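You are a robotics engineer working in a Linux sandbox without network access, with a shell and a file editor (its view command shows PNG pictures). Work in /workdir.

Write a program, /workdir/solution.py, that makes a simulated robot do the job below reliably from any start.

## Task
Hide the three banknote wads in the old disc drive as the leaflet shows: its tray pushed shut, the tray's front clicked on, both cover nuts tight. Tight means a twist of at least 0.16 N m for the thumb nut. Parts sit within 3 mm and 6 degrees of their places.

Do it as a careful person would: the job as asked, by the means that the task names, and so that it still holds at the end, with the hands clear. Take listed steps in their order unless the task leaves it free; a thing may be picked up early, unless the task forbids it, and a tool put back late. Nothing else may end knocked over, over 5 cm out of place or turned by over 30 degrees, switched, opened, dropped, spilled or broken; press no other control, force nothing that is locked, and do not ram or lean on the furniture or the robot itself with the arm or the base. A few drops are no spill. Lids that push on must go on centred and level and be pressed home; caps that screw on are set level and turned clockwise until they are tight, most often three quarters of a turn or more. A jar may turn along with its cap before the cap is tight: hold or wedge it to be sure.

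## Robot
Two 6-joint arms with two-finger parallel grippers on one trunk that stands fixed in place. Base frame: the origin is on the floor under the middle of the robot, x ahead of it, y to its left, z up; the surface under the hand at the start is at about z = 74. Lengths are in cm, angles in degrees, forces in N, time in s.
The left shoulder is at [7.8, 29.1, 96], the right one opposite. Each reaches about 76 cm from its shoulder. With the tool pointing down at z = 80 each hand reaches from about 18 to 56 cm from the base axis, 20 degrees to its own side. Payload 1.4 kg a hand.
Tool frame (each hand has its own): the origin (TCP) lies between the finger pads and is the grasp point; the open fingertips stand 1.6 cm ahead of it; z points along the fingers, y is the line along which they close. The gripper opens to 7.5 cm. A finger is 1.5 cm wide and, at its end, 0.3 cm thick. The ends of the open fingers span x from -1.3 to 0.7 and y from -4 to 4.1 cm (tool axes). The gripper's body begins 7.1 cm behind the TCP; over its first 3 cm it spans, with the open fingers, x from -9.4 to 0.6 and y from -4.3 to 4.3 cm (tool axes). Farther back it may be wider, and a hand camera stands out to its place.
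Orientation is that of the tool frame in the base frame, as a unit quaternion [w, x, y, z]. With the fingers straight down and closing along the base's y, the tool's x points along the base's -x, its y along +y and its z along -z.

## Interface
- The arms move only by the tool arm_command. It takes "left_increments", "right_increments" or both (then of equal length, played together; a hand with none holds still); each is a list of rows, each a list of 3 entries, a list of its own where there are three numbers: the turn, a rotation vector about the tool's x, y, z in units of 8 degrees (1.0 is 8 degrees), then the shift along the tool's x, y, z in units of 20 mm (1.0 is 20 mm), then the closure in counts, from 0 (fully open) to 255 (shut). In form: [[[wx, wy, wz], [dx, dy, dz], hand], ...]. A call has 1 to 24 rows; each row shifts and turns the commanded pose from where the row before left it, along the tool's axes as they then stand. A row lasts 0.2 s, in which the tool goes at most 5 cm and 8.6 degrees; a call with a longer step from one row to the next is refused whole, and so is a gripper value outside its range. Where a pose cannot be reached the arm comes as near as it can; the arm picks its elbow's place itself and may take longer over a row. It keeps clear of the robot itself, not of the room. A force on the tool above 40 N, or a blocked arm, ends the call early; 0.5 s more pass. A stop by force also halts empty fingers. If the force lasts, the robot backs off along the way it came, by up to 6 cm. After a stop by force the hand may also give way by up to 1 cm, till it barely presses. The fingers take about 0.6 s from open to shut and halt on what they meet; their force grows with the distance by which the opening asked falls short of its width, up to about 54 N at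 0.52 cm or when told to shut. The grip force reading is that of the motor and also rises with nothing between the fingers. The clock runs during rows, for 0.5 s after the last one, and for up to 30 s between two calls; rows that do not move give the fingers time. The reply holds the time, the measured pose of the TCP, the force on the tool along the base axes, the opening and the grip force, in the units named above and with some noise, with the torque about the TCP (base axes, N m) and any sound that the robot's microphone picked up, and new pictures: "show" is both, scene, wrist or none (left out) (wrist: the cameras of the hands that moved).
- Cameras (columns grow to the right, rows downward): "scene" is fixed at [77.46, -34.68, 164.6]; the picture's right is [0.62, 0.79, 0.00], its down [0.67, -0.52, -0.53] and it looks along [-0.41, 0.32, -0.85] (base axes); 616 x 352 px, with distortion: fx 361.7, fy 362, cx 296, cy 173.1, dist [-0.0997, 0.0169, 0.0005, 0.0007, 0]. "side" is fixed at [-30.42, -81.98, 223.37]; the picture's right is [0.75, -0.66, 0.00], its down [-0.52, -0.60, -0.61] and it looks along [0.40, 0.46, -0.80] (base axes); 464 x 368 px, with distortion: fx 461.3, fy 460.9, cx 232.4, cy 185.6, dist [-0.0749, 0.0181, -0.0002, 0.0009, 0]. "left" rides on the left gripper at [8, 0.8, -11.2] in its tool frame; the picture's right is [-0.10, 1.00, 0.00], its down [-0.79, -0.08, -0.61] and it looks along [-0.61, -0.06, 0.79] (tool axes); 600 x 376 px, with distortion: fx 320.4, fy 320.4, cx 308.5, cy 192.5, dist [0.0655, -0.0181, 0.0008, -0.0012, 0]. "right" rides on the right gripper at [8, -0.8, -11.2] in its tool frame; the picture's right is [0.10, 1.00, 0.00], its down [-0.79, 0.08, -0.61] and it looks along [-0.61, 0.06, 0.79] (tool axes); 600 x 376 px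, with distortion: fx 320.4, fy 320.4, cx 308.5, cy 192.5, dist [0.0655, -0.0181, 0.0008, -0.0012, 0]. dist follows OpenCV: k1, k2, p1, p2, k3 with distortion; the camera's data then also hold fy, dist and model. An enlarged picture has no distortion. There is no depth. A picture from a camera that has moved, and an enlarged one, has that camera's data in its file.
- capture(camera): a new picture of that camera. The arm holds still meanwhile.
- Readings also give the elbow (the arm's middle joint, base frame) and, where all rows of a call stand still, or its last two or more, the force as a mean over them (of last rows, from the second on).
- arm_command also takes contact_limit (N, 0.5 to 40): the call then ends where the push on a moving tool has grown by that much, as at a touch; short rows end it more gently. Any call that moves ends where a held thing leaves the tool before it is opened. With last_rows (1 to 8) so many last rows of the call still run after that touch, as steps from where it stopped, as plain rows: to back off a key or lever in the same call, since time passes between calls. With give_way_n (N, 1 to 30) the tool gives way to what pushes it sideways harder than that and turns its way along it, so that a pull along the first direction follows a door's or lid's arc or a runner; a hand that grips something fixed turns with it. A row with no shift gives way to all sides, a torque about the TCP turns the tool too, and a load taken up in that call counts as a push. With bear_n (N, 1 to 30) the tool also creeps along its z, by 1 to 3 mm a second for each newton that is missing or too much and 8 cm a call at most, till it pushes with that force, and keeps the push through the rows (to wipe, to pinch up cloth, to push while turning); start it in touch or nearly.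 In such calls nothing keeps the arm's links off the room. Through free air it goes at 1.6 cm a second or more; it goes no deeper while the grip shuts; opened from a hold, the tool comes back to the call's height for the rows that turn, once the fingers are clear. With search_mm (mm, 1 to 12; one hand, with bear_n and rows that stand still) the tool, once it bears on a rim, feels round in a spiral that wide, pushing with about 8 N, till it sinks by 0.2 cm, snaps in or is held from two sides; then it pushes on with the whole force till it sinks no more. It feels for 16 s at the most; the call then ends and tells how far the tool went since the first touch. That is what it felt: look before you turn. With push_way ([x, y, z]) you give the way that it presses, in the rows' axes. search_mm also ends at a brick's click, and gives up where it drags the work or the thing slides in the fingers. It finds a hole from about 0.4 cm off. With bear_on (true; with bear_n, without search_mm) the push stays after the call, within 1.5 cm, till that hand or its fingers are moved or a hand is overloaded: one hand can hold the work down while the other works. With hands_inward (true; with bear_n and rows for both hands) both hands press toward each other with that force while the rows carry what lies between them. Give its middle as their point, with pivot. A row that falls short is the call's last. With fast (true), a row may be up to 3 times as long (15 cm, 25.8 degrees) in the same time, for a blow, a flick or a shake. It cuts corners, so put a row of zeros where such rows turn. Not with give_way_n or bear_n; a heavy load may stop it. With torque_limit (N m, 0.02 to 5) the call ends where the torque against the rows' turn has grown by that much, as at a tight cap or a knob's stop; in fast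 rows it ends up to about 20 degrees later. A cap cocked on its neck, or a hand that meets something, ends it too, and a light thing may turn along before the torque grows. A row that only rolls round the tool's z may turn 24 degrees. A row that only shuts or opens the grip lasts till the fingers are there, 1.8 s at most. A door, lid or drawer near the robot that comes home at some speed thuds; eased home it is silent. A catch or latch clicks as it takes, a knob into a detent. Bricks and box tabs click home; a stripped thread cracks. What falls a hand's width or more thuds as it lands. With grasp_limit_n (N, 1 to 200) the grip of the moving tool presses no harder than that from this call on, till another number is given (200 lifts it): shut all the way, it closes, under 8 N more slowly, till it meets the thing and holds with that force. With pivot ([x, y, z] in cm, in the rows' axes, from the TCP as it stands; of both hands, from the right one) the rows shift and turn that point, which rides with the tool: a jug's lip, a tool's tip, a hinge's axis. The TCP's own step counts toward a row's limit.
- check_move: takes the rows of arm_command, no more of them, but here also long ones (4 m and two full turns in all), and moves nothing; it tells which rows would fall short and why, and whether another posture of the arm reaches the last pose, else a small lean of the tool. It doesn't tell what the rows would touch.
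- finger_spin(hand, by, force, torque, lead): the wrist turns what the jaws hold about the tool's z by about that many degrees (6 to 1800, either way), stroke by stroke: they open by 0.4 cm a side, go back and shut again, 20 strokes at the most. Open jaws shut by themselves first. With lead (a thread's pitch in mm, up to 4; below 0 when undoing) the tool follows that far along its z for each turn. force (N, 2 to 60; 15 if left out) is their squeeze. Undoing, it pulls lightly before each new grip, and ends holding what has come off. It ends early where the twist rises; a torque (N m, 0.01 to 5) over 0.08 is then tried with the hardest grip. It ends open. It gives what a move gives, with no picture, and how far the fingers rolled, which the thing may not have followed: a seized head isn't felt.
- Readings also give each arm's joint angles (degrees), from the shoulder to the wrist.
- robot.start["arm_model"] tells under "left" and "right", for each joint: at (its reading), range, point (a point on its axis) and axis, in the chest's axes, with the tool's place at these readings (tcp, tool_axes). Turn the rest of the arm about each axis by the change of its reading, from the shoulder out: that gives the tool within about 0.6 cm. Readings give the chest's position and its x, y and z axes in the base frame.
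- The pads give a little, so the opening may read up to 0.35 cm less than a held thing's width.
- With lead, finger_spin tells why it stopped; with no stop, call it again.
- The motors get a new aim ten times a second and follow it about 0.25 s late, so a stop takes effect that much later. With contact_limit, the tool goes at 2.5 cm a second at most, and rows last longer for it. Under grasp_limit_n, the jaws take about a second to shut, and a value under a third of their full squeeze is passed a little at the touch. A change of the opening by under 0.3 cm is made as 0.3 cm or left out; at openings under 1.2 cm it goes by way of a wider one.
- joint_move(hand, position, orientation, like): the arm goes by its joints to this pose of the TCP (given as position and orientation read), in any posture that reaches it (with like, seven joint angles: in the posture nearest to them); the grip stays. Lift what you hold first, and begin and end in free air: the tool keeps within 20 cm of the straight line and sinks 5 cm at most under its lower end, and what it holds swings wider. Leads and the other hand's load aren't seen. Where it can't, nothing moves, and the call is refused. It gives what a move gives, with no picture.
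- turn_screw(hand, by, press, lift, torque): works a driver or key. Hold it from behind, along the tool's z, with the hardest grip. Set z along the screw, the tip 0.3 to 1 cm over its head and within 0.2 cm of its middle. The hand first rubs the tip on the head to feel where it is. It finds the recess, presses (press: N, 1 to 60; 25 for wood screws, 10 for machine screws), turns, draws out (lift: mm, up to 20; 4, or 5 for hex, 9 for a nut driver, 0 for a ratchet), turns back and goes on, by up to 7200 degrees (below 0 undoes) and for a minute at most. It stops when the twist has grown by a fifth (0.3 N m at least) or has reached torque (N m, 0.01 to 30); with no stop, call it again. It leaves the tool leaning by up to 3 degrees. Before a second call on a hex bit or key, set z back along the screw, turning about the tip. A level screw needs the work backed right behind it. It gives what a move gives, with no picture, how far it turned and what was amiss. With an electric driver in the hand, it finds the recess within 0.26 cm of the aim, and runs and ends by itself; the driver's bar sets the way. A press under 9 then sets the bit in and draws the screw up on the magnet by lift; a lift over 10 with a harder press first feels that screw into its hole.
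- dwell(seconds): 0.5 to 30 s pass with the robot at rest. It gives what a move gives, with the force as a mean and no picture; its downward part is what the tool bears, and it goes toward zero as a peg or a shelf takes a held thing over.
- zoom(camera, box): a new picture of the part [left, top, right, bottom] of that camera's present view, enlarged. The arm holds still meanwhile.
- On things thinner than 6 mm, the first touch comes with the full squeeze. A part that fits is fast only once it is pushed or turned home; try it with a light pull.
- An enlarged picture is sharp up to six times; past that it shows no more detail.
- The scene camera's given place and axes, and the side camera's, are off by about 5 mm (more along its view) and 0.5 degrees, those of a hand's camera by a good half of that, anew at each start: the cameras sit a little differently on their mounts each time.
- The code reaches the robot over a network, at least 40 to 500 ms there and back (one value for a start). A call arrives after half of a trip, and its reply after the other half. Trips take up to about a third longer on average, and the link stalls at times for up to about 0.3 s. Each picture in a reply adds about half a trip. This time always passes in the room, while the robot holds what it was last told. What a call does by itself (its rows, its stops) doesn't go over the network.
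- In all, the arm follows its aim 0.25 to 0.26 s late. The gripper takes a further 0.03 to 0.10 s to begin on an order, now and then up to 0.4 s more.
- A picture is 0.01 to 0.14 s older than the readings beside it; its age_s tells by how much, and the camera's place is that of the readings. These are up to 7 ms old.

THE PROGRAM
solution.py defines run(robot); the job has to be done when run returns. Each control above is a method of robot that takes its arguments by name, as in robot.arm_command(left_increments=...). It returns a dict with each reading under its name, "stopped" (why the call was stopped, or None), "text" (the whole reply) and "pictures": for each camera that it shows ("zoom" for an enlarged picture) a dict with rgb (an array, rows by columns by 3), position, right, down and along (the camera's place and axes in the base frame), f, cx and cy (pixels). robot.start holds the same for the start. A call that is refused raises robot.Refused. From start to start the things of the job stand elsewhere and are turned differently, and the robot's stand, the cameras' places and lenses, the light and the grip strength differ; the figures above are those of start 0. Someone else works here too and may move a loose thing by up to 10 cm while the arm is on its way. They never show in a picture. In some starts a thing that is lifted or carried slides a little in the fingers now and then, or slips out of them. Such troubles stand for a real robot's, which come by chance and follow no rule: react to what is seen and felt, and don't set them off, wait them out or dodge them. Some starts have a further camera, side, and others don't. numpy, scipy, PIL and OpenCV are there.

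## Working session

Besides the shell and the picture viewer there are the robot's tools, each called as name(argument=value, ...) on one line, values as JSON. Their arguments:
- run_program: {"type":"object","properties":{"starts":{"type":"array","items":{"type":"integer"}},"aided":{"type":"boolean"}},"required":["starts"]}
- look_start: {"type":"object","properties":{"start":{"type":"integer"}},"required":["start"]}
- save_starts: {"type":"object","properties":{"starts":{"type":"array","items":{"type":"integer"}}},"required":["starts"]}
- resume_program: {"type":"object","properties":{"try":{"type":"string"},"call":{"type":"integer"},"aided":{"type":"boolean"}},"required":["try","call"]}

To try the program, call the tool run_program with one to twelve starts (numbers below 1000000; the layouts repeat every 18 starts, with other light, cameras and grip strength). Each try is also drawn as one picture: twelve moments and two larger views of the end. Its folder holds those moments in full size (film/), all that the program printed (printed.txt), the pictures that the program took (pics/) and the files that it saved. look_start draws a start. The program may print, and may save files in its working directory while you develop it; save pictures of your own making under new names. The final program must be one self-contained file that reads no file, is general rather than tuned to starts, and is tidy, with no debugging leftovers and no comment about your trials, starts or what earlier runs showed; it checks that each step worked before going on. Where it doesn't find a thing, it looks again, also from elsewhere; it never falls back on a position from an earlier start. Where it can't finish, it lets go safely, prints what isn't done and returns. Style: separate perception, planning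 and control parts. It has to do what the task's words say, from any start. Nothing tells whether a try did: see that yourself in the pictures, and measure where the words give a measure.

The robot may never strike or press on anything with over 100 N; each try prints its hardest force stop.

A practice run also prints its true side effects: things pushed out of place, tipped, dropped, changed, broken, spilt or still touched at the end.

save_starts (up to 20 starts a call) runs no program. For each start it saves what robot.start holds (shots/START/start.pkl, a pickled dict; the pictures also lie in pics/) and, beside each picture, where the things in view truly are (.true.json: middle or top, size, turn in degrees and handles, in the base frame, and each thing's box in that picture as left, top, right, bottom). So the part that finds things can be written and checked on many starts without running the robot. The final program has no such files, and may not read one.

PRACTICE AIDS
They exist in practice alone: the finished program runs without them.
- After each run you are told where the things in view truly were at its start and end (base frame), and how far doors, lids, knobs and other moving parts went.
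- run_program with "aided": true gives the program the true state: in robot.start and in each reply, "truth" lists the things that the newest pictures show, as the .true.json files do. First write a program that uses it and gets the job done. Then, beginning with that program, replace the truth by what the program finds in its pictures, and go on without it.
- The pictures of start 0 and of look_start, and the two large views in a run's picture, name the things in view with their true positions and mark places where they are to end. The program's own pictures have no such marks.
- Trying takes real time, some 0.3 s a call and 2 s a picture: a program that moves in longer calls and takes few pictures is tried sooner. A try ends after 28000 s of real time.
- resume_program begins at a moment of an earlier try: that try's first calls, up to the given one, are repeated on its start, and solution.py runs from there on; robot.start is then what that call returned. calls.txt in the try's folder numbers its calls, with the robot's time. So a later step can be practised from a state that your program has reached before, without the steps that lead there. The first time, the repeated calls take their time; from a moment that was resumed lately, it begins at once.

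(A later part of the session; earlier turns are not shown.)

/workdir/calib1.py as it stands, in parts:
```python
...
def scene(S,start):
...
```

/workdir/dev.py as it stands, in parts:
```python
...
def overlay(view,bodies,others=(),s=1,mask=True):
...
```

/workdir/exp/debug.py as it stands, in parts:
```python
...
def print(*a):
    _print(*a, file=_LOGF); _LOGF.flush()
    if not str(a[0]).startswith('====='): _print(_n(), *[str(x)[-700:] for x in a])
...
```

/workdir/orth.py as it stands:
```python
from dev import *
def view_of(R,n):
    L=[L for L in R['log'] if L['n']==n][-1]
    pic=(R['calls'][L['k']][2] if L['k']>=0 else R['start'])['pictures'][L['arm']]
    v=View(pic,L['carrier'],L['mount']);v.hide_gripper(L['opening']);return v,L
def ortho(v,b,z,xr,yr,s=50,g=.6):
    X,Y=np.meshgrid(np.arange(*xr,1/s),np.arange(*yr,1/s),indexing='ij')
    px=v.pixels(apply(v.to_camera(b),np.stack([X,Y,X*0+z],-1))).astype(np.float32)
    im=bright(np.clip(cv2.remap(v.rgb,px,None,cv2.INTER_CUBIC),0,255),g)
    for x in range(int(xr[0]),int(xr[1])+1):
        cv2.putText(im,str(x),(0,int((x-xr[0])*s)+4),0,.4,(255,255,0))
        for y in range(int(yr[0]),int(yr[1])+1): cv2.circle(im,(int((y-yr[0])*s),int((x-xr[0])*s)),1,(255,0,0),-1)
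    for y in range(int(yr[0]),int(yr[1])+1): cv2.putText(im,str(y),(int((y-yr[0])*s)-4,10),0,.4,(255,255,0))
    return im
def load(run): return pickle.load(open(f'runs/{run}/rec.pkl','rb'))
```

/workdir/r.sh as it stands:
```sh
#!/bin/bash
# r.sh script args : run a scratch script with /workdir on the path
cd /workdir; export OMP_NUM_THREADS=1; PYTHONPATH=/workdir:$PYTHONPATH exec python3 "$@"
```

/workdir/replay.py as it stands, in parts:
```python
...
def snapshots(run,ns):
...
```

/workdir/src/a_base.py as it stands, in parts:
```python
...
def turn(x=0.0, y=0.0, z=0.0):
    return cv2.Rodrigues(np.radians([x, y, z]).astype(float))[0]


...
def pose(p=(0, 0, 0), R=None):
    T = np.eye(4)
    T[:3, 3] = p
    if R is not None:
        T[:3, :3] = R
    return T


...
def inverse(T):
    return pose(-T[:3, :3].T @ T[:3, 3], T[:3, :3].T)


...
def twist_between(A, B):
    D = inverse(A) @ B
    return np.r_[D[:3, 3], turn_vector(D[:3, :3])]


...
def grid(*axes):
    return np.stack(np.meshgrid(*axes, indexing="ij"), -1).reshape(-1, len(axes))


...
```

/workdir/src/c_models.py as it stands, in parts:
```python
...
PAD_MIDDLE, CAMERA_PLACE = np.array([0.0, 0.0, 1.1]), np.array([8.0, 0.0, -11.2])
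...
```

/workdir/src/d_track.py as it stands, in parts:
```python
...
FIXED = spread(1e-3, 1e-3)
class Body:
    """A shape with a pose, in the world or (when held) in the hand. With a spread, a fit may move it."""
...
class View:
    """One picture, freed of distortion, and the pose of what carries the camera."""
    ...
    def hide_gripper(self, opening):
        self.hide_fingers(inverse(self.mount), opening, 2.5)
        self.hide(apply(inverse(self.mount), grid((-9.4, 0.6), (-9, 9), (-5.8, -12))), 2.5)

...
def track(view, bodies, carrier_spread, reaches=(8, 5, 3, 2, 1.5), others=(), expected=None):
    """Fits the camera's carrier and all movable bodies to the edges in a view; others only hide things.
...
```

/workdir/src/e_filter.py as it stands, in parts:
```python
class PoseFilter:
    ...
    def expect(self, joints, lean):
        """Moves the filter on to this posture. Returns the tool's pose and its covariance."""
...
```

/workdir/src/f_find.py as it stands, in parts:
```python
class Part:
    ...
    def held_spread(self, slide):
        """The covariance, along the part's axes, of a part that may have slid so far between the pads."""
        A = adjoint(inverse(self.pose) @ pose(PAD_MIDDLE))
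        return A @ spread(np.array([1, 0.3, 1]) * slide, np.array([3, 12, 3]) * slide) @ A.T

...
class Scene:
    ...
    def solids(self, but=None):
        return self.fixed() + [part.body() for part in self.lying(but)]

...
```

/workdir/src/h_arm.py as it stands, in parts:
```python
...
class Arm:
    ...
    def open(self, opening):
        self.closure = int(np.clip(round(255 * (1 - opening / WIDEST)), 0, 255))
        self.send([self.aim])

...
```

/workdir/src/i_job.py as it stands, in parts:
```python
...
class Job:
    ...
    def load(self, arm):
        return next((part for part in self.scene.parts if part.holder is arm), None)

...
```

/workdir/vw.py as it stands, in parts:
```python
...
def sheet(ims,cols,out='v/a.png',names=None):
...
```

```bash
cd /workdir && awk '$1>=20 && $1<=425' runs/042_start113/log.txt | grep -v "round_up" | cut -c1-200 | head -120
```

```text
  21        look right 0.79 [ 0.1  -0.15 -0.04  0.02  0.06 -0.12] wad:0.86/107[-13.43 14.07 -0.06 y-126.9 t0.1] wad:0.56/7 front:0.63/38 cover:0.88/18
  21        settle [-13.51 14.13 1.70 y143.1 t175.1] 0.09 2.00 -> None (0) [-0.06  0.05 -0.11  0.05 -0.15 -0.11]
  22        shut 15 -> None (1) (6.47, 9.4)
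  24        look right 0.71 [-0.03  0.03 -0.02  0.03  0.04  0.05] wad*:0.78/71[-13.40 14.05 2.02 y-126.8 t0.8] wad:0.83/29 front:0.48/44 cover:0.91/21
  24      pick  -> True (15) 
  24    fetch  -> [0.00 -4.40 0.22 y-0.0 t0.0] (19) 
  24    insert thick wad [0.00 -4.40 0.22 y-0.0 t0.0] 0.17
  24      line_up thick wad [0.00 -4.40 0.22 y-0.0 t0.0]
  28        look right 0.75 [ 0.36 -0.38  0.   -0.14 -0.33  0.01] wad*:0.80/71[0.17 -5.08 3.23 y0.0 t0.3] front:0.42/26
  30        settle [-0.01 -4.41 4.17 y-90.1 t174.5] 0.15 4.12 3 -> None (2) [ 0.08  0.06  0.03  0.11 -0.2  -0.09]
  31        look right 0.66 [ 0.03 -0.15 -0.   -0.04  0.02 -0.17] wad*:0.79/71[0.12 -4.49 2.48 y0.1 t0.2] front:0.44/23
  33        settle [-0.01 -4.41 2.82 y-90.2 t174.4] 0.15 4.12 3 -> None (2) [-0.   -0.03  0.03 -0.06 -0.04 -0.09]
  34        look right 0.68 [-0.03  0.01 -0.03  0.01  0.1   0.01] wad*:0.77/71[-0.10 -4.34 1.01 y0.2 t0.2] front:0.60/18
  44        settle [-0.01 -4.41 2.83 y-90.2 t174.4] 0.06 4.12 -> None (10) [ 0.03  0.35  0.08 -0.01 -0.12  0.3 ]
  45        look right 0.68 [-0.08  0.09  0.07  0.11  0.09  0.14] wad*:0.78/71[-0.28 -4.54 0.92 y-0.0 t0.3] front:0.55/20
  54        settle [-0.01 -4.41 2.83 y-90.2 t174.4] 0.06 4.12 -> None (9) [ 0.03 -0.04 -0.01  0.12  0.24  0.12]
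  55        look right 0.67 [ 0.02 -0.14  0.02 -0.06  0.02 -0.11] wad*:0.74/71[0.03 -4.49 1.15 y-0.3 t0.3] front:0.59/18
  56        settle [-0.01 -4.41 2.83 y-90.2 t174.4] 0.06 4.12 -> None (1) [ 0.    0.03 -0.08  0.11  0.31 -0.03]
  61      lower [-0.01 -4.41 1.88 y-90.2 t174.4] 4.12 -> -0.01 (5) [ 0.1   0.04  0.01  0.19 -0.25 -0.03]
  61    insert  -> True (37) 
  61    release thick wad
  63    trace right thick wad
  64      look right 0.71 [ 0.07  0.   -0.04  0.01 -0.13 -0.01] wad:0.84/106[-0.05 -4.48 0.16 y0.0 t0.6] front:0.49/36
  64  seat thick wad
  64    fetch thick wad
  64      transfer thick wad -> (<left p35 h-0 w5.08> [0.00 2.60 0.22 y-0.0 t0.0] True) (0) 
  64      pick thick wad <left p35 h-0 w5.08>
  68        look left 0.82 [ 0.07  0.02  0.17 -0.03 -0.16 -0.06] wad:0.96/76[-13.06 32.45 -0.04 y9.2 t0.0] cover:0.95/93
  70        look left 0.83 [-0.05 -0.   -0.02 -0.05  0.14  0.01] wad:0.88/102[-13.04 32.42 -0.05 y9.2 t0.1] cover:0.92/67
  72        settle [-13.66 32.32 3.57 y9.2 t144.9] 0.15 -> None (1) [ 0.09 -0.02  0.16  0.04 -0.24  0.08]
  74        look left 0.78 [ 0.01  0.01  0.01 -0.   -0.01 -0.02] wad:0.84/96[-13.03 32.40 -0.05 y9.3 t0.2] cover:0.88/57
  75        settle [-13.66 32.30 1.77 y9.3 t144.8] 0.09 2.00 -> None (1) [-0.03 -0.01  0.02  0.06  0.12  0.06]
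  76        shut 15 -> None (1) (5.02, 12.7)
  78        look left 0.74 [-0.   -0.01 -0.01 -0.04  0.03 -0.01] wad*:0.54/54[-13.13 32.28 1.99 y9.2 t12.4] cover:0.91/60
  78      pick  -> True (14) 
  78    fetch  -> [0.00 2.60 0.22 y-0.0 t0.0] (14) 
  78    insert thick wad [0.00 2.60 0.22 y-0.0 t0.0] 0.17
  78      line_up thick wad [0.00 2.60 0.22 y-0.0 t0.0]
  80        look left 0.64 [ 0.28  0.04 -0.09  0.45  0.01 -0.25] wad:0.89/54 wad*:0.39/54[0.27 2.41 3.55 y-0.4 t0.4]
  83        settle [-0.89 2.59 4.69 y-0.1 t131.9] 0.15 4.12 3 -> None (3) [ 0.06 -0.13  0.07 -0.29 -0.21 -0.1 ]
  84        look left 0.60 [-0.04 -0.05 -0.01  0.03  0.08 -0.15] wad:0.87/27 wad*:0.66/30[0.09 2.72 2.29 y-0.1 t11.9]
  87        settle [-1.53 2.57 3.11 y0.0 t120.3] 0.15 4.12 3 -> None (3) [-0.08 -0.02 -0.18  0.21  0.04 -0.1 ]
  88        look left 0.64 [-0.01 -0.01  0.01  0.31  0.   -0.14] 
  99      lower [-1.53 2.57 2.16 y0.0 t120.3] 4.12 -> 0.73 (11) [-0.15 -0.02 -0.73  0.24  0.73 -0.  ]
 100      line_up thick wad [-0.05 2.65 0.22 y-0.0 t0.0]
 101        look left 0.65 [-0.01 -0.03 -0.03  0.02  0.01 -0.06] 
 101        settle [-1.57 2.61 3.11 y0.0 t120.3] 0.15 4.12 3 -> None (0) [-0.12 -0.05 -0.18  0.26  0.83  0.08]
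 102        look left 0.67 [ 0.03 -0.01  0.06 -0.04 -0.05  0.  ] 
 107      lower [-1.57 2.61 2.16 y0.0 t120.3] 4.12 -> 0.98 (5) [-0.05  0.03 -0.98  0.15  0.46  0.02]
 108      line_up thick wad [0.01 2.50 0.22 y-0.0 t0.0]
 109        look left 0.65 [-0.01 -0.02 -0.04  0.02  0.01 -0.04] 
 111        settle [-1.52 2.46 3.11 y0.0 t120.3] 0.15 4.12 3 -> None (2) [-0.   -0.05 -0.04 -0.02  0.12  0.01]
 112        look left 0.66 [ 0.01 -0.01  0.01 -0.03 -0.02 -0.  ] 
 121      lower [-1.52 2.46 2.16 y0.0 t120.3] 4.12 -> 0.76 (9) [-0.19 -0.07 -0.76  0.27  0.74 -0.22]
 122      line_up thick wad [0.09 2.71 0.22 y-0.0 t0.0]
 123        look left 0.66 [-0.    0.02 -0.01  0.03  0.01  0.02] 
 124        settle [-1.44 2.68 3.11 y0.0 t120.3] 0.15 4.12 3 -> None (1) [-0.07  0.    0.01 -0.03  0.37 -0.23]
 125        look left 0.65 [ 0.    0.   -0.01  0.01  0.01 -0.01] 
 130        settle [-1.44 2.68 3.11 y0.0 t120.3] 0.06 4.12 -> None (5) [0.04 0.04 0.01 0.13 0.18 0.07]
 131        look left 0.66 [ 0.01 -0.01  0.02 -0.02 -0.02  0.01] 
 143      lower [-1.44 2.68 2.16 y0.0 t120.3] 4.12 -> 0.77 (12) [-0.16  0.01 -0.77  0.21  0.59 -0.16]
 144      line_up thick wad [-0.17 2.57 0.22 y-0.0 t0.0]
 145        look left 0.06 [0. 0. 0. 0. 0. 0.] 
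 148        settle [-1.70 2.54 3.11 y0.0 t120.3] 0.15 4.12 3 -> None (3) [-0.1   0.06 -0.2   0.24  0.47 -0.12]
 149        look left 0.65 [-0.01  0.01 -0.02  0.02  0.02  0.01] 
 158        settle [-1.70 2.54 3.11 y0.0 t120.3] 0.06 4.12 -> None (9) [-0.03  0.04 -0.1   0.04  0.27 -0.08]
 159        look left 0.64 [ 0.    0.01  0.01  0.05 -0.   -0.  ] 
 169        settle [-1.70 2.54 3.11 y0.0 t120.3] 0.06 4.12 -> None (10) [-0.07  0.   -0.08  0.1   0.27 -0.04]
 170        look left 0.64 [ 0.   -0.    0.01  0.   -0.   -0.  ] 
 180        settle [-1.70 2.54 3.11 y0.0 t120.3] 0.06 4.12 -> None (10) [-0.08  0.02 -0.08  0.06  0.03  0.06]
 186      lower [-1.70 2.54 2.16 y0.0 t120.3] 4.12 -> 0.99 (6) [-0.11  0.06 -0.99  0.16  0.23 -0.05]
 187      line_up thick wad [0.18 2.49 0.22 y-0.0 t0.0]
 188        look left 0.56 [-0.05  0.01 -0.09  0.01  0.09 -0.02] 
 191        settle [-1.35 2.45 3.11 y0.0 t120.3] 0.15 4.12 3 -> None (3) [ 0.26  0.04  0.2  -0.15 -0.6  -0.13]
 192        look left 0.65 [ 0.05 -0.02  0.12 -0.05 -0.11  0.02] 
 202        settle [-1.35 2.45 3.11 y0.0 t120.3] 0.06 4.12 -> None (10) [ 0.05 -0.06  0.09 -0.24 -0.33  0.12]
 203        look left 0.67 [ 0.02 -0.01  0.05 -0.02 -0.04  0.01] 
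 205        settle [-1.35 2.45 3.11 y0.0 t120.3] 0.06 4.12 -> None (2) [ 0.05  0.01 -0.05 -0.13 -0.18  0.06]
 206        look left 0.67 [-0.02  0.01 -0.04  0.06  0.03 -0.01] 
 211        settle [-1.35 2.45 3.11 y0.0 t120.3] 0.06 4.12 -> None (5) [ 0.05  0.03  0.03 -0.11 -0.05  0.05]
 222      lower [-1.35 2.45 2.16 y0.0 t120.3] 4.12 -> 0.86 (11) [-0.26 -0.01 -0.86  0.24  0.68 -0.14]
 223      line_up thick wad [-0.06 2.84 0.22 y-0.0 t0.0]
 224        look left 0.05 [0. 0. 0. 0. 0. 0.] 
 227        settle [-1.59 2.81 3.11 y0.0 t120.3] 0.15 4.12 3 -> None (3) [-0.15  0.13 -0.22  0.57  0.17 -0.05]
 228        look left 0.67 [-0.03  0.02 -0.05  0.08  0.07 -0.02] 
 238        settle [-1.59 2.81 3.11 y0.0 t120.3] 0.06 4.12 -> None (10) [-0.    0.18 -0.12  0.47  0.19  0.06]
 239        look left 0.66 [-0.03 -0.03 -0.04  0.01  0.02 -0.05] 
 249        settle [-1.59 2.81 3.11 y0.0 t120.3] 0.06 4.12 -> None (10) [-0.02  0.09 -0.06  0.3   0.22  0.14]
 250        look left 0.65 [ 0.02 -0.03  0.06 -0.06 -0.03 -0.01] 
 260        settle [-1.59 2.81 3.11 y0.0 t120.3] 0.06 4.12 -> None (10) [-0.05  0.12 -0.11  0.24  0.23 -0.05]
 271      lower [-1.59 2.81 2.16 y0.0 t120.3] 4.12 -> 0.94 (11) [-0.1   0.1  -0.94  0.4   0.6   0.14]
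 272      line_up thick wad [-0.13 2.34 0.22 y-0.0 t0.0]
 273        look left 0.65 [ 0.02 -0.02  0.06 -0.05 -0.05  0.01] 
 276        settle [-1.66 2.31 3.11 y0.0 t120.3] 0.15 4.12 3 -> None (3) [-0.   -0.18  0.01 -0.34  0.03 -0.08]
 277        look left 0.65 [-0.    0.02 -0.    0.09 -0.    0.02] 
 287        settle [-1.66 2.31 3.11 y0.0 t120.3] 0.06 4.12 -> None (10) [-0.04 -0.16 -0.   -0.31  0.09 -0.19]
 288        look left 0.67 [ 0.    0.    0.01  0.01 -0.01  0.01] 
 298        settle [-1.66 2.31 3.11 y0.0 t120.3] 0.06 4.12 -> None (10) [-0.03 -0.12  0.01 -0.26  0.07 -0.14]
 299        look left 0.65 [ 0.02 -0.02  0.07 -0.04 -0.04  0.  ] 
 302        settle [-1.66 2.31 3.11 y0.0 t120.3] 0.06 4.12 -> None (3) [-0.03 -0.05 -0.06  0.02 -0.01 -0.  ]
 316      lower [-1.66 2.31 2.16 y0.0 t120.3] 4.12 -> 0.78 (14) [-0.07  0.06 -0.78  0.3   0.32  0.03]
 317      line_up thick wad [0.31 2.71 0.22 y-0.0 t0.0]
 318        look left 0.69 [-0.02  0.02 -0.04  0.06  0.04  0.01] 
 321        settle [-1.22 2.68 3.11 y0.0 t120.3] 0.15 4.12 3 -> None (3) [ 0.16  0.09  0.13  0.11 -0.37  0.29]
 322        look left 0.66 [-0.02 -0.01 -0.02  0.02  0.01 -0.03] 
 332        settle [-1.22 2.68 3.11 y0.0 t120.3] 0.06 4.12 -> None (10) [ 0.18  0.04  0.12 -0.13 -0.37  0.28]
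 333        look left 0.65 [-0.03  0.01 -0.05  0.07  0.03 -0.02] 
 337        settle [-1.22 2.68 3.11 y0.0 t120.3] 0.06 4.12 -> None (4) [ 0.01 -0.03  0.03 -0.11 -0.04  0.08]
 338        look left 0.65 [ 0.02 -0.02  0.04 -0.04 -0.04 -0.01] 
 344      lower [-1.22 2.68 2.16 y0.0 t120.3] 4.12 -> 0.79 (6) [-0.09  0.16 -0.79  0.2   0.69 -0.16]
 345      line_up thick wad [-0.34 2.74 0.22 y-0.0 t0.0]
 346        look left 0.66 [ 0.01 -0.01  0.01 -0.02 -0.02 -0.  ] 
 349        settle [-1.87 2.71 3.11 y0.0 t120.3] 0.15 4.12 3 -> None (3) [-0.19  0.2  -0.19  0.45  0.5  -0.1 ]
 350        look left 0.66 [-0.05  0.02 -0.08  0.11  0.09 -0.04] 
 360        settle [-1.87 2.71 3.11 y0.0 t120.3] 0.06 4.12 -> None (10) [-0.1   0.11 -0.17  0.5   0.41  0.02]
 361        look left 0.66 [ 0.03 -0.01  0.05 -0.06 -0.05  0.02] 
 371        settle [-1.87 2.71 3.11 y0.0 t120.3] 0.06 4.12 -> None (10) [-0.06  0.18 -0.18  0.46  0.35  0.04]
 372        look left 0.66 [ 0.03 -0.02  0.07 -0.07 -0.06  0.02] 
 382        settle [-1.87 2.71 3.11 y0.0 t120.3] 0.06 4.12 -> None (10) [-0.1   0.19 -0.24  0.33  0.32  0.05]
 406      lower [-1.87 2.71 2.16 y0.0 t120.3] 4.12 -> 1.38 (24) [ 0.14 -0.23 -1.38 -0.75 -0.48 -0.37]
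```

```bash
cd /workdir && cat src/c_models.py; cat show.py
```

```text
def brackets(y, half, arm, thickness, z, colour):
    """Four corner brackets round a pocket with these half sizes."""
    boxes = []
    for a, b in CORNERS:
        inner, outer = np.array(half) * (a, b), np.add(half, thickness) * (a, b)
        boxes.append(((inner[0], outer[0]), (y + inner[1] - b * arm, y + outer[1]), z, colour))
        boxes.append(((inner[0] - a * arm, inner[0]), (y + inner[1], y + outer[1]), z, colour))
    return boxes


def wall(x, y):
    return [(x, y, (0, 4.08), STEEL), (x, y, (4.08, 4.1), BRIGHT)]


def wad(height, colour):
    """A stack of notes: shaded sides under a brighter top note."""
    x, y = (-3.24, 3.24), (-2.54, 2.54)
    return Shape([(x, y, (0, height - 0.02), np.multiply(colour, (0.62, 0.72, 0.62))), (x, y, (height - 0.02, height), colour)])


TABLE_TOP, BOARD_THICKNESS, STAND_HEIGHT = 74.0, 0.8, 0.6
BOARD_X, BOARD_Y = (-18.45, 11.36), (-42.92, 36.92)
POCKETS, PINS, STUDS = (-4.4, 2.6), [(-4.8, 6.6), (4.8, -7.8)], [(-5.2, 8.7), (5.2, 8.7)]
THREAD_LENGTH, THREAD_PITCH, CLICK_TRAVEL = 0.6, 0.1, 0.21
TRAY_TRAVEL, TRAY_MIDDLE, TRAY_FACE = 12.5, -3.11, -10.0

BOARD = Shape([(BOARD_X, BOARD_Y, (-BOARD_THICKNESS, -0.02), WOOD),
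               (np.add(BOARD_X, (0.57, -0.57)), np.add(BOARD_Y, (0.57, -0.57)), (-0.1, 0), BLUE),
               *(((a * 7.39, a * 8.16), (b * 8.1, b * 10.1), (0, 0.73), WOOD) for a, b in CORNERS),
               *(((a * 5.39, a * 8.16), (b * 10.1, b * 10.86), (0, 0.73), WOOD) for a, b in CORNERS)])
DRIVE = Shape([((-7.3, 7.3), (-10, 10), (0, 0.22), STEEL), *wall((-7.3, 7.3), (9.7, 10)),
               *(box for a in SIDES for box in wall((a * 7.01, a * 7.3), (-10, 10))),
               *(((a * 6.21, a * 7.01), (-9.95, 4.18), (2.43, 2.7), BLACK) for a in SIDES),
               *(box for y in POCKETS for box in brackets(y, (3.35, 2.66), 1.2, 0.24, (0.22, 0.77), BLACK))],
              [*((a * 4.8, y, 0.475, (0.22, 1.48), BLACK) for a in SIDES for y in (-7.8, 6.6)),
               *((x, y, r, z, BLACK) for x, y in PINS for r, z in ((0.26, (1.48, 1.8)), (0.13, (1.8, 2.05)))),
               *((x, y, 0.65, (0.22, 4.17), BLACK) for x, y in STUDS),
               *((x, y, r, z, BRIGHT) for x, y in STUDS for r, z in ((0.3, (4.17, 4.9)), (0.18, (4.9, 5.1))))])
TRAY = Shape([((-6.38, 6.38), (TRAY_FACE, 3.78), (2.7, 3.6), BLACK),
              ((-4, 4), (-10.9, TRAY_FACE), (2.8, 3.01), BLACK)],
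             [(a * 3.0, -10.57, 0.205, (3.01, 3.76), BLACK) for a in SIDES], [(0, TRAY_MIDDLE, 6.1, (2.95, 3.6))])
TRAY_BED = Shape(brackets(TRAY_MIDDLE, (3.35, 2.65), 0.98, 0.2, (3.0, 3.33), BLACK),
                 [(0, TRAY_MIDDLE, 5.6, (2.97, 3.0), BEIGE)])
THICK_WAD, SLIM_WAD = wad(1.07, NOTE_GREEN), wad(0.58, NOTE_YELLOW)
CARD = Shape([((-5.6, 5.6), (-8, 8), (0, 0.17), GREEN),
              *(((a * 0.8, a * 2.8), (-a * 3.81, -a * 5.81), (0.17, 0.33), BLACK) for a in SIDES),
              *(((a * 3.53, a * 4.19), (a * 3.04, a * 5.59), (0.17, 0.56), WHITE) for a in SIDES)],
             [(0, 0, 1.4, (0.17, 1.1), GREEN), (0, 0, 1.4, (1.1, 1.12), BRIGHT)],
             [(a * 4.8, -a * 7.2, 0.3, (0, 0.17)) for a in SIDES])
COVER = Shape([((-7.56, 7.56), (-10.12, 10.12), (1.2, 1.4), BEIGE), ((-0.91, 0.91), (-4.04, 4.29), (1.4, 2.58), BLACK),
               *(((a * 7.35, a * 7.56), (-10.12, 10.12), (0, 1.2), BEIGE) for a in SIDES),
               ((-7.56, 7.56), (9.91, 10.12), (0, 1.2), BEIGE)],
              bores=[(x, 8.59, 0.41, (1.2, 1.4)) for x, _ in STUDS])
FRONT = Shape([((0.45, 0.6), (-7.15, 7.15), (-0.76, 0.76), BLACK), ((-0.6, 0.45), (-4.12, 4.12), (-0.4, 0.76), BLACK),
               *(((-0.6, 0.45), (a * 4.12, a * 7.15), (-0.76, 0.76), BLACK) for a in SIDES),
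               ((0.6, 0.61), (-6, 6), (-0.11, 0.11), BRIGHT)],
              [(-0.1, a * 3.0, 0.27, z, HOLE) for a in SIDES for z in ((-0.405, -0.4), (0.76, 0.765))])
NUT = Shape(cylinders=[(0, 0, 0.62, (0, 0.4), BRASS), (0, 0, 1.16, (0.4, 1.39), BRASS), (0, 0, 0.33, (1.46, 1.47), BLACK)])
UPRIGHT, UPSIDE_DOWN = pose((0, 0, 0.76)), pose((0, 0, 0.76), turn(y=180))
FACE_UP, FACE_DOWN = pose((0, 0, 0.6), turn(y=-90)), pose((0, 0, 0.6), turn(y=90))
GROUND = Shape([((-300, 300), (-300, 300), (-1.0, -0.9), BLUE)])

# A finger in tool axes, with y counted outward from its pad: its outline seen from the hand's camera, and
# cross sections given as z, front x, back x and thickness.
FINGER_OUTLINE = np.array([(0.7, 2.42, -5.4), (0.68, 0.74, -1.35), (0.64, 0.27, 1.4), (0.64, 0, 1.4),
                           (-0.46, 0, 1.4), (-1.72, 0, 0.01), (-2.55, 0.06, -0.9), (-4.12, 0.17, -2.7)])
FINGER_SECTIONS = np.array([(1.53, 0.64, -0.46, 0.27), (-1.35, 0.68, -2.95, 0.74), (-5.4, 0.7, -7.2, 2.42),
                            (-7.1, 0.7, -9.4, 3.0)])
HAND_POINTS = np.vstack([grid((-9.4, -4.4, 0.6), (-4.3, 0, 4.3), (-7.1, -10.1)),
                         grid((6.0,), (-3, 0, 3), (-12.5,)), grid((10.0,), (-3, 0, 3), (-9.5, -12.5))])
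HAND_OUTLINE = np.vstack([grid((0.6,), (-4, 4), (1.5,)), grid((-8, -4.4, 0.6), (-5.9, 5.9), (-4, -10)),
                          grid((9.6,), (-3, 3), (-10.5, -12.5))])
PAD_MIDDLE, CAMERA_PLACE = np.array([0.0, 0.0, 1.1]), np.array([8.0, 0.0, -11.2])
WIDEST = 7.49


def finger_points(opening, side, heights):
    """Corners of one finger's cross sections at these places along the tool."""
    front, back, thickness = (np.interp(-heights, -FINGER_SECTIONS[:, 0], column) for column in FINGER_SECTIONS.T[1:])
    return np.vstack([np.c_[back + (front - back) * share, side * (opening / 2 + thickness * out), heights]
                      for share in (0, 0.5, 1) for out in (0, 1)])


def gripper_points(opening):
    heights = np.r_[FINGER_SECTIONS[0, 0] - np.arange(10) * 0.5, -4.2, -5.4]
    return np.vstack([*(finger_points(opening, side, heights) for side in SIDES), HAND_POINTS])


def room_from_trunk(tools):
    """How far a hand at these poses (base frame) stays from the robot's bench and from the arms' columns on it."""
    x, y, z = np.moveaxis(tools[:, :3, :3] @ HAND_OUTLINE.T + tools[:, :3, 3:], 1, 0)
    return np.minimum(np.maximum(x - 17.3, z - 85.5), np.maximum(np.hypot(x - 6, abs(y) - 30) - 6.6, z - 103.3)).min(1)


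class Kinematics:
    """One arm: a turning base, three parallel joints and two wrist joints whose axes cross."""

    def __init__(self, model, chest):
        self.used = [k for k, (low, high) in enumerate(model["range"]) if high > low]
        self.limits = np.array(model["range"])[self.used]
        self.zero = np.array(model["at"])[self.used]
        self.axes = unit(np.array(model["axis"])[self.used]) @ chest[:3, :3].T
        self.points = apply(chest, np.array(model["point"])[self.used])
        self.tool = chest @ pose(model["tcp"], Rotation.from_matrix(np.transpose(model["tool_axes"])).as_matrix())
        straight = np.r_[self.zero[:4], self.limits[4].mean(), self.zero[5]]
        (self.tool, self.axes, self.points), self.zero = self.chain(straight), straight
        self.wrist = self.points[5] + self.axes[5] * ((self.points[4] - self.points[5]) @ self.axes[5])
        self.out = np.cross(self.axes[1], UP)
        links = np.diff(np.vstack([self.points[:4], self.wrist]), axis=0)
        self.links = links @ self.out - 1j * links[:, 2]
        self.straight_elbow = self.zero[2] - np.degrees(np.angle(self.links[2] / self.links[1]))

    def chain(self, joints):
        """The tool's pose, the joints' axes and a point on each, for one posture or an array of them."""
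        angles = np.radians(joints - self.zero)
        turns = Rotation.from_rotvec((self.axes * angles[..., None]).reshape(-1, 3)).as_matrix()
        links = np.zeros((*angles.shape, 4, 4))
        links[..., :3, :3], links[..., 3, 3] = turns.reshape(*angles.shape, 3, 3), 1
        links[..., :3, 3] = self.points - np.einsum("...ij,...j->...i", links[..., :3, :3], self.points)
        for k in range(1, 6):
            links[..., k, :, :] = links[..., k - 1, :, :] @ links[..., k, :, :]
        axes, points = (np.einsum("...ij,...j->...i", links[..., :3, :3], v) for v in (self.axes, self.points))
        return links[..., 5, :, :] @ self.tool, axes, points + links[..., :3, 3]

    def forward(self, joints):
        return self.chain(joints)[0]

    def jacobian(self, joints):
        """The tool's twist, along its own axes, for one degree of each joint."""
        tool, axes, points = self.chain(joints)
        return np.vstack([tool[:3, :3].T @ np.radians(np.cross(axes, tool[:3, 3] - points)).T, tool[:3, :3].T @ axes.T])

    def solve(self, tool, bend=0.0):
        """Joint angles for one tool pose or an array of them. Rather than bend the elbow less, the arm falls short."""
        motion = tool.reshape(-1, 4, 4) @ inverse(self.tool)
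        wrist = motion[:, :3, :3] @ self.wrist + motion[:, :3, 3] - self.points[0]
        base = np.arctan2(wrist @ np.cross(self.axes[0], self.out), wrist @ self.out)
        frame = self.axes[[4, 1, 5]]
        rest = Rotation.from_rotvec(-base[:, None] * self.axes[0]).as_matrix() @ motion[:, :3, :3]
        pitch, swing, roll = Rotation.from_matrix(frame @ rest @ frame.T).as_euler("YXZ").T
        offset, upper, fore, hand = self.links
        span = np.hypot(wrist[:, 0], wrist[:, 1]) - 1j * wrist[:, 2] - offset - hand * np.exp(1j * pitch)
        cosine = (abs(span) ** 2 - abs(upper) ** 2 - abs(fore) ** 2) / (2 * abs(upper * fore))
        elbow = np.arccos(np.clip(cosine, -1, np.cos(np.radians(bend)))) - np.angle(fore / upper)
        shoulder = np.angle(span / (upper + fore * np.exp(1j * elbow)))
        joints = self.zero + np.degrees(np.c_[base, shoulder, elbow, pitch - shoulder - elbow, swing, roll])
        middle = self.limits.mean(1)
        return (middle + wrap(joints - middle)).reshape(*tool.shape[:-2], 6)

    def room(self, joints):
        """How far, in degrees, the postures are from each joint's limit or from a straight elbow."""
        low = np.where(np.arange(6) == 2, self.straight_elbow + 14, self.limits[:, 0])
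        return np.minimum(joints - low, self.limits[:, 1] - joints)

    def weight_torques(self, joints):
        """Rough torques (N m) of the links' weights about the joints."""
        tool, axes, points = self.chain(joints)
        masses = ((1, 1.2, points[..., 1:3, :].mean(-2)), (2, 1.0, points[..., 2:4, :].mean(-2)),
                  (3, 0.4, points[..., 3, :]), (5, 1.0, tool[..., :3, :] @ (-4.4, 0, -13, 1)))
        return sum(0.0981 * mass * (np.cross(centre[..., None, :] - points, -UP) * axes).sum(-1) * (np.arange(6) <= link)
                   for link, mass, centre in masses)

# show.py run [call numbers of looks...] : overlay sheet v/a.png
from dev import *
import argparse
ap=argparse.ArgumentParser();ap.add_argument('run');ap.add_argument('n',nargs='*',type=int);ap.add_argument('-s',type=float,default=1);ap.add_argument('-c',type=int,default=3);ap.add_argument('-b',nargs=4,type=int);ap.add_argument('-p',action='store_true')
A=ap.parse_args()
R=pickle.load(open(f'runs/{A.run}/rec.pkl','rb'));ims=[];names=[];P=make_parts()
for L in R['log']:
    if L['n'] not in A.n: continue
    pic=(R['calls'][L['k']][2] if L['k']>=0 else R['start'])['pictures'][L['arm']]
    v=View(pic,L['carrier'],L['mount']);v.hide_gripper(L['opening']);S=Scene([]);S.tray_out=L['tray']
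    im=overlay(v,[] if A.p else S.fixed()+[Body(P[i].shape,T,held=h) for i,T,h,m,s in L['notes']],s=A.s,mask=not A.p)
    if A.b: b=(np.array(A.b)*A.s).astype(int);im=im[b[1]:b[3],b[0]:b[2]]
    ims.append(im);names.append(L['n'])
sheet(ims,min(A.c,len(ims)),names=names)
```

```bash
cd /workdir && ./r.sh show.py 042_start113 74 78 80 84 88 102 -c 3 && echo ok
```

```text
ok
```

View /workdir/v/a.png

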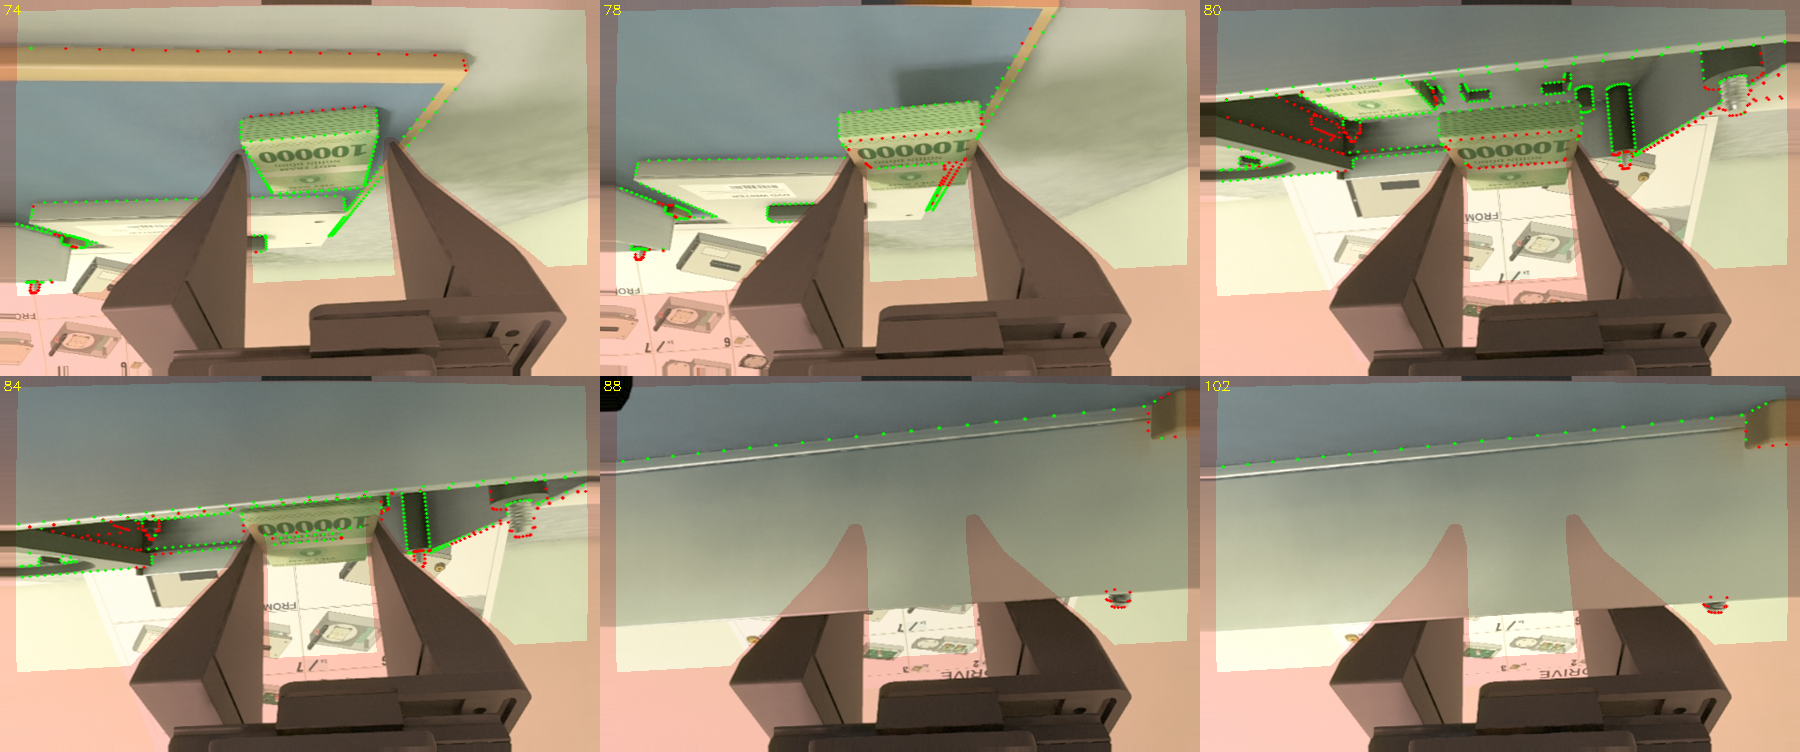

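```bash
cd /workdir && cat replay.py; cat t_hold.py; cat dev.py | head -70
```

```text
# replay.py: feeds a run's recorded replies to the current src; snapshots(run, calls) gives deep copies of the job just before the looks at these calls
from dev import *
import copy, dev
class Done(Exception): pass
_names={id(v):k for k,v in vars(dev).items() if isinstance(v,Shape)}
Shape.__reduce_ex__=lambda s,p:_names[id(s)] if id(s) in _names else object.__reduce_ex__(s,p)
_rests={k:getattr(dev,k) for k in ('UPRIGHT','UPSIDE_DOWN','FACE_UP','FACE_DOWN')}
class Replay:
    Refused=KeyError
    def __init__(s,R): s.start=R['start'];s.calls=R['calls'];s.n=0
    def __getattr__(s,name):
        if name.startswith('__'): raise AttributeError(name)
        def call(**kw):
            if s.n>=len(s.calls): raise Done
            nm,k,r=s.calls[s.n]
            if nm!=name and name=='capture': return s.start
            assert nm==name and k.get('show')==kw.get('show'),('diverged',s.n,nm,name)
            s.n+=1;return r
        return call
    def __deepcopy__(s,memo): return None
def snapshots(run,ns):
    R=pickle.load(open(f'runs/{run}/rec.pkl','rb'));rb=Replay(R);out={};look=Eye.look
    def hook(self,picture):
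        if rb.n in ns: out[rb.n]=(copy.deepcopy(self),picture)
        if rb.n>=max(ns): raise Done
        return look(self,picture)
    Eye.look=hook
    try:
        job=Job(rb)
        for name,step in job.steps(): job.persist(step)
    except Done: pass
    finally: Eye.look=look
    return out
f=lambda T:f'[{T[0,3]:.2f} {T[1,3]:.2f} {T[2,3]:.2f} y{yaw_of(T):.1f} t{tilt_of(T):.1f}]'
if __name__=='__main__':
    pickle.dump(snapshots(sys.argv[1],list(map(int,sys.argv[2:]))),open(f'v/snap_{sys.argv[1]}.pkl','wb'))
from orth import *
R=load(sys.argv[1]);P=make_parts();ims=[]
for n in map(int,sys.argv[2:]):
    v,L=view_of(R,n);S=Scene([]);S.tray_out=L['tray']
    for i,T,h,m,s in L['notes'][:1]:
        b=Body(P[i].shape,T,spread(.15,1.5),held=h);track(v,[b],spread(1e-3,1e-3),others=S.fixed())
        print(n,'was %.2f now %.2f/%.0f'%(m,b.match,b.seen),twist_between(T,b.pose),(v.carrier@b.pose if h else b.pose)[:3,3]);ims.append(overlay(v,[b],S.fixed(),s=2)[100:500,400:850])
sheet(ims,4)
import glob,pickle,time,json,sys
for _f in sorted(glob.glob(__import__('os').environ.get('SRC','/workdir/src')+'/*.py')): exec(compile(open(_f).read(),_f,'exec'))
from vw import sheet,bright
np.set_printoptions(suppress=True,precision=2,linewidth=220)
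def start(s): return pickle.load(open(f'/workdir/shots/{s}/start.pkl','rb'))
def read_pose(r,h):
    q=r[h+'_orientation'];return pose(r[h+'_position'],Rotation.from_quat([*q[1:],q[0]]).as_matrix())
def overlay(view,bodies,others=(),s=1,mask=True):
    im=(255*(np.clip(view.rgb,0,255)/255)**.6)
    if mask: im[view.usable==0]*=np.array([1,.8,.8])
    im=cv2.resize(im.astype(np.uint8),None,fx=s,fy=s,interpolation=cv2.INTER_CUBIC)
    scene=[b for b in (*bodies,*others) if b.shape is not None]
    for b in bodies:
        e=b.edges(view,scene)
        px,n,w=e.in_picture(view);t,_,f=e.search(view,1.5)
        for a,b_,c,ww in zip(px,t,f,w):
            ok=c>.3*ww and np.linalg.norm(a-b_)<1.2
            cv2.circle(im,tuple(np.round(((a+.5)*s-.5)*8).astype(int)),7,(0,255,0) if ok else (255,0,0),-1,cv2.LINE_AA,3)
    return im
def truth(s):
    T={}
    for f in glob.glob(f'/workdir/shots/{s}/pics/*.true.json'):
        for t in json.load(open(f))['things']: T[(t['name'],tuple(t['centre']))]=t
    return list(T.values())
```

```bash
cd /workdir && cat > t_113.py <<'E'
from replay import *
S=snapshots('042_start113',[78,80,84])
pickle.dump(S,open('v/s113.pkl','wb'))
ims=[]
for n in (78,):
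    eye,pic=S[n];arm=eye.arm
    part=[p for p in eye.scene.parts if p.holder is arm][0]
    expected,doubt=arm.filter.expect(arm.joints,arm.lean)
    view=View(pic,expected,eye.mount);view.hide_gripper(arm.opening)
    fixed=eye.scene.fixed()
    def fit(place, slide, reaches=(7, 5, 3, 2, 1.5)):
        trial = Body(part.shape, place, part.doubt + part.held_spread(slide), held=True)
        track(view, [trial], FIXED, reaches, fixed); return trial
    st=fit(part.pose,.06,(3,2,1.5));print('stay',st.match,st.seen,twist_between(part.pose,st.pose))
    ims.append(overlay(view,[Body(part.shape,part.pose,held=True)],fixed,s=3)[250:700,600:1300])
    ims.append(overlay(view,[st],fixed,s=3)[250:700,600:1300])
    about=pose(PAD_MIDDLE);F=[]
    for x,z,a in grid((-0.5, 0, 0.5), (0, 0.5), (-12, 0, 12)):
        t=fit(about @ pose((x, 0, z), turn(y=a)) @ inverse(about)@part.pose,.4);print(x,z,a,'%.2f %.0f'%(t.match,t.seen),twist_between(part.pose,t.pose));F.append(t)
    ims.append(overlay(view,[max(F,key=lambda t:t.match)],fixed,s=3)[250:700,600:1300])
sheet(ims,3)
E
./r.sh t_113.py
```

```text
stay 0.4135843827597273 69.25203819870197 [ 0.01 -0.   -0.01  0.13 -0.28 -0.05]
-0.5 0.0 -12.0 0.42 69 [ 0.05 -0.    0.46 -0.05 -8.61 -0.34]
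-0.5 0.0 0.0 0.17 66 [ 0.14 -0.03  0.19 -0.01  0.72  0.15]
-0.5 0.0 12.0 0.29 39 [ 0.34  0.06  0.23 -0.05 13.75 -0.37]
-0.5 0.5 -12.0 0.46 70 [ 0.19 -0.01  0.31 -0.25 -7.65  0.16]
-0.5 0.5 0.0 0.37 70 [ 0.14 -0.03 -0.18  0.06  1.62  0.14]
-0.5 0.5 12.0 0.23 43 [ 0.48 -0.02 -0.02  0.07 10.46  0.08]
0.0 0.0 -12.0 0.23 72 [ -0.17  -0.03   0.32   0.03 -11.68   0.07]
0.0 0.0 0.0 0.39 69 [-0.03 -0.   -0.11  0.1   1.42 -0.12]
0.0 0.0 12.0 0.40 42 [-0.24  0.02 -0.08  0.01 16.33 -0.1 ]
0.0 0.5 -12.0 0.18 81 [  0.22   0.09  -0.47  -0.17 -10.52  -0.37]
0.0 0.5 0.0 0.39 69 [ 0.05 -0.01 -0.14  0.18  1.86 -0.02]
0.0 0.5 12.0 0.58 67 [-0.15  0.01 -0.48 -0.06  9.79 -0.01]
0.5 0.0 -12.0 0.22 77 [-0.53 -0.03 -0.09 -0.21 -9.1   0.16]
0.5 0.0 0.0 0.24 73 [-0.83 -0.01 -0.08 -0.1   0.33  0.  ]
0.5 0.0 12.0 0.59 67 [-0.22  0.01 -0.44 -0.02  9.92 -0.01]
0.5 0.5 -12.0 0.21 81 [ 0.17  0.09 -0.64 -0.04 -7.47 -0.39]
0.5 0.5 0.0 0.38 84 [-0.47  0.01 -0.81 -0.11  1.14  0.16]
0.5 0.5 12.0 0.48 54 [-0.27  0.   -0.69 -0.08 14.36 -0.04]
```

View /workdir/v/a.png

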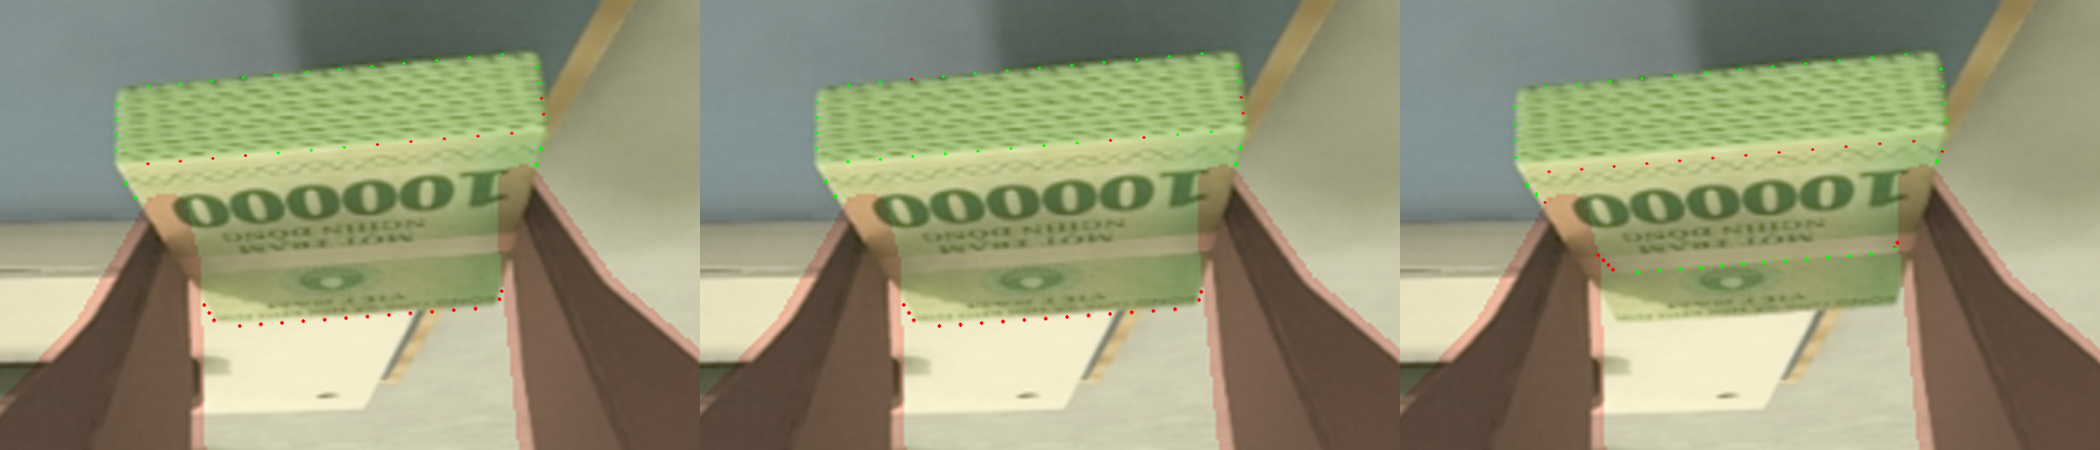

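```bash
cd /workdir && cat > t_113b.py <<'E'
from replay import *
S=pickle.load(open('v/s113.pkl','rb'))
eye,pic=S[78];arm=eye.arm
part=[p for p in eye.scene.parts if p.holder is arm][0]
expected,doubt=arm.filter.expect(arm.joints,arm.lean)
view=View(pic,expected,eye.mount);view.hide_gripper(arm.opening)
for fixed in (eye.scene.fixed(),eye.scene.solids()):
    def fit(place, slide, reaches=(7, 5, 3, 2, 1.5)):
        trial = Body(part.shape, place, part.doubt + part.held_spread(slide), held=True)
        track(view, [trial], FIXED, reaches, fixed); return trial
    st=fit(part.pose,.06,(3,2,1.5));print('stay',st.match,st.seen,twist_between(part.pose,st.pose))
    about=pose(PAD_MIDDLE);F=[fit(about @ pose((x, 0, z), turn(y=a)) @ inverse(about)@part.pose,.4) for x,z,a in grid((-0.5, 0, 0.5), (0, 0.5), (-12, 0, 12))]
    t=max(F,key=lambda t:t.match);print('best',t.match,t.seen,twist_between(part.pose,t.pose))
E
./r.sh t_113b.py; head -8 src/c_models.py; grep -n "NOTE_GREEN\|TABLE" src/b_shape.py
```

```text
stay 0.4135843827597273 69.25203819870197 [ 0.01 -0.   -0.01  0.13 -0.28 -0.05]
best 0.5868473014073251 67.2461819820889 [-0.22  0.01 -0.44 -0.02  9.92 -0.01]
stay 0.6839784570375641 69.13979911202327 [-0.01  0.   -0.04  0.22  0.28  0.  ]
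best 0.6873250593611766 69.12255295556233 [ 0.02 -0.   -0.05  0.39  0.28  0.03]

def brackets(y, half, arm, thickness, z, colour):
    """Four corner brackets round a pocket with these half sizes."""
    boxes = []
    for a, b in CORNERS:
        inner, outer = np.array(half) * (a, b), np.add(half, thickness) * (a, b)
        boxes.append(((inner[0], outer[0]), (y + inner[1] - b * arm, y + outer[1]), z, colour))
        boxes.append(((inner[0] - a * arm, inner[0]), (y + inner[1], y + outer[1]), z, colour))
7:BLUE, WOOD, TABLE = (66, 94, 130), (180, 138, 88), (142, 144, 148)
9:GREEN, NOTE_GREEN, NOTE_YELLOW = (42, 112, 70), (165, 195, 125), (225, 222, 160)
```

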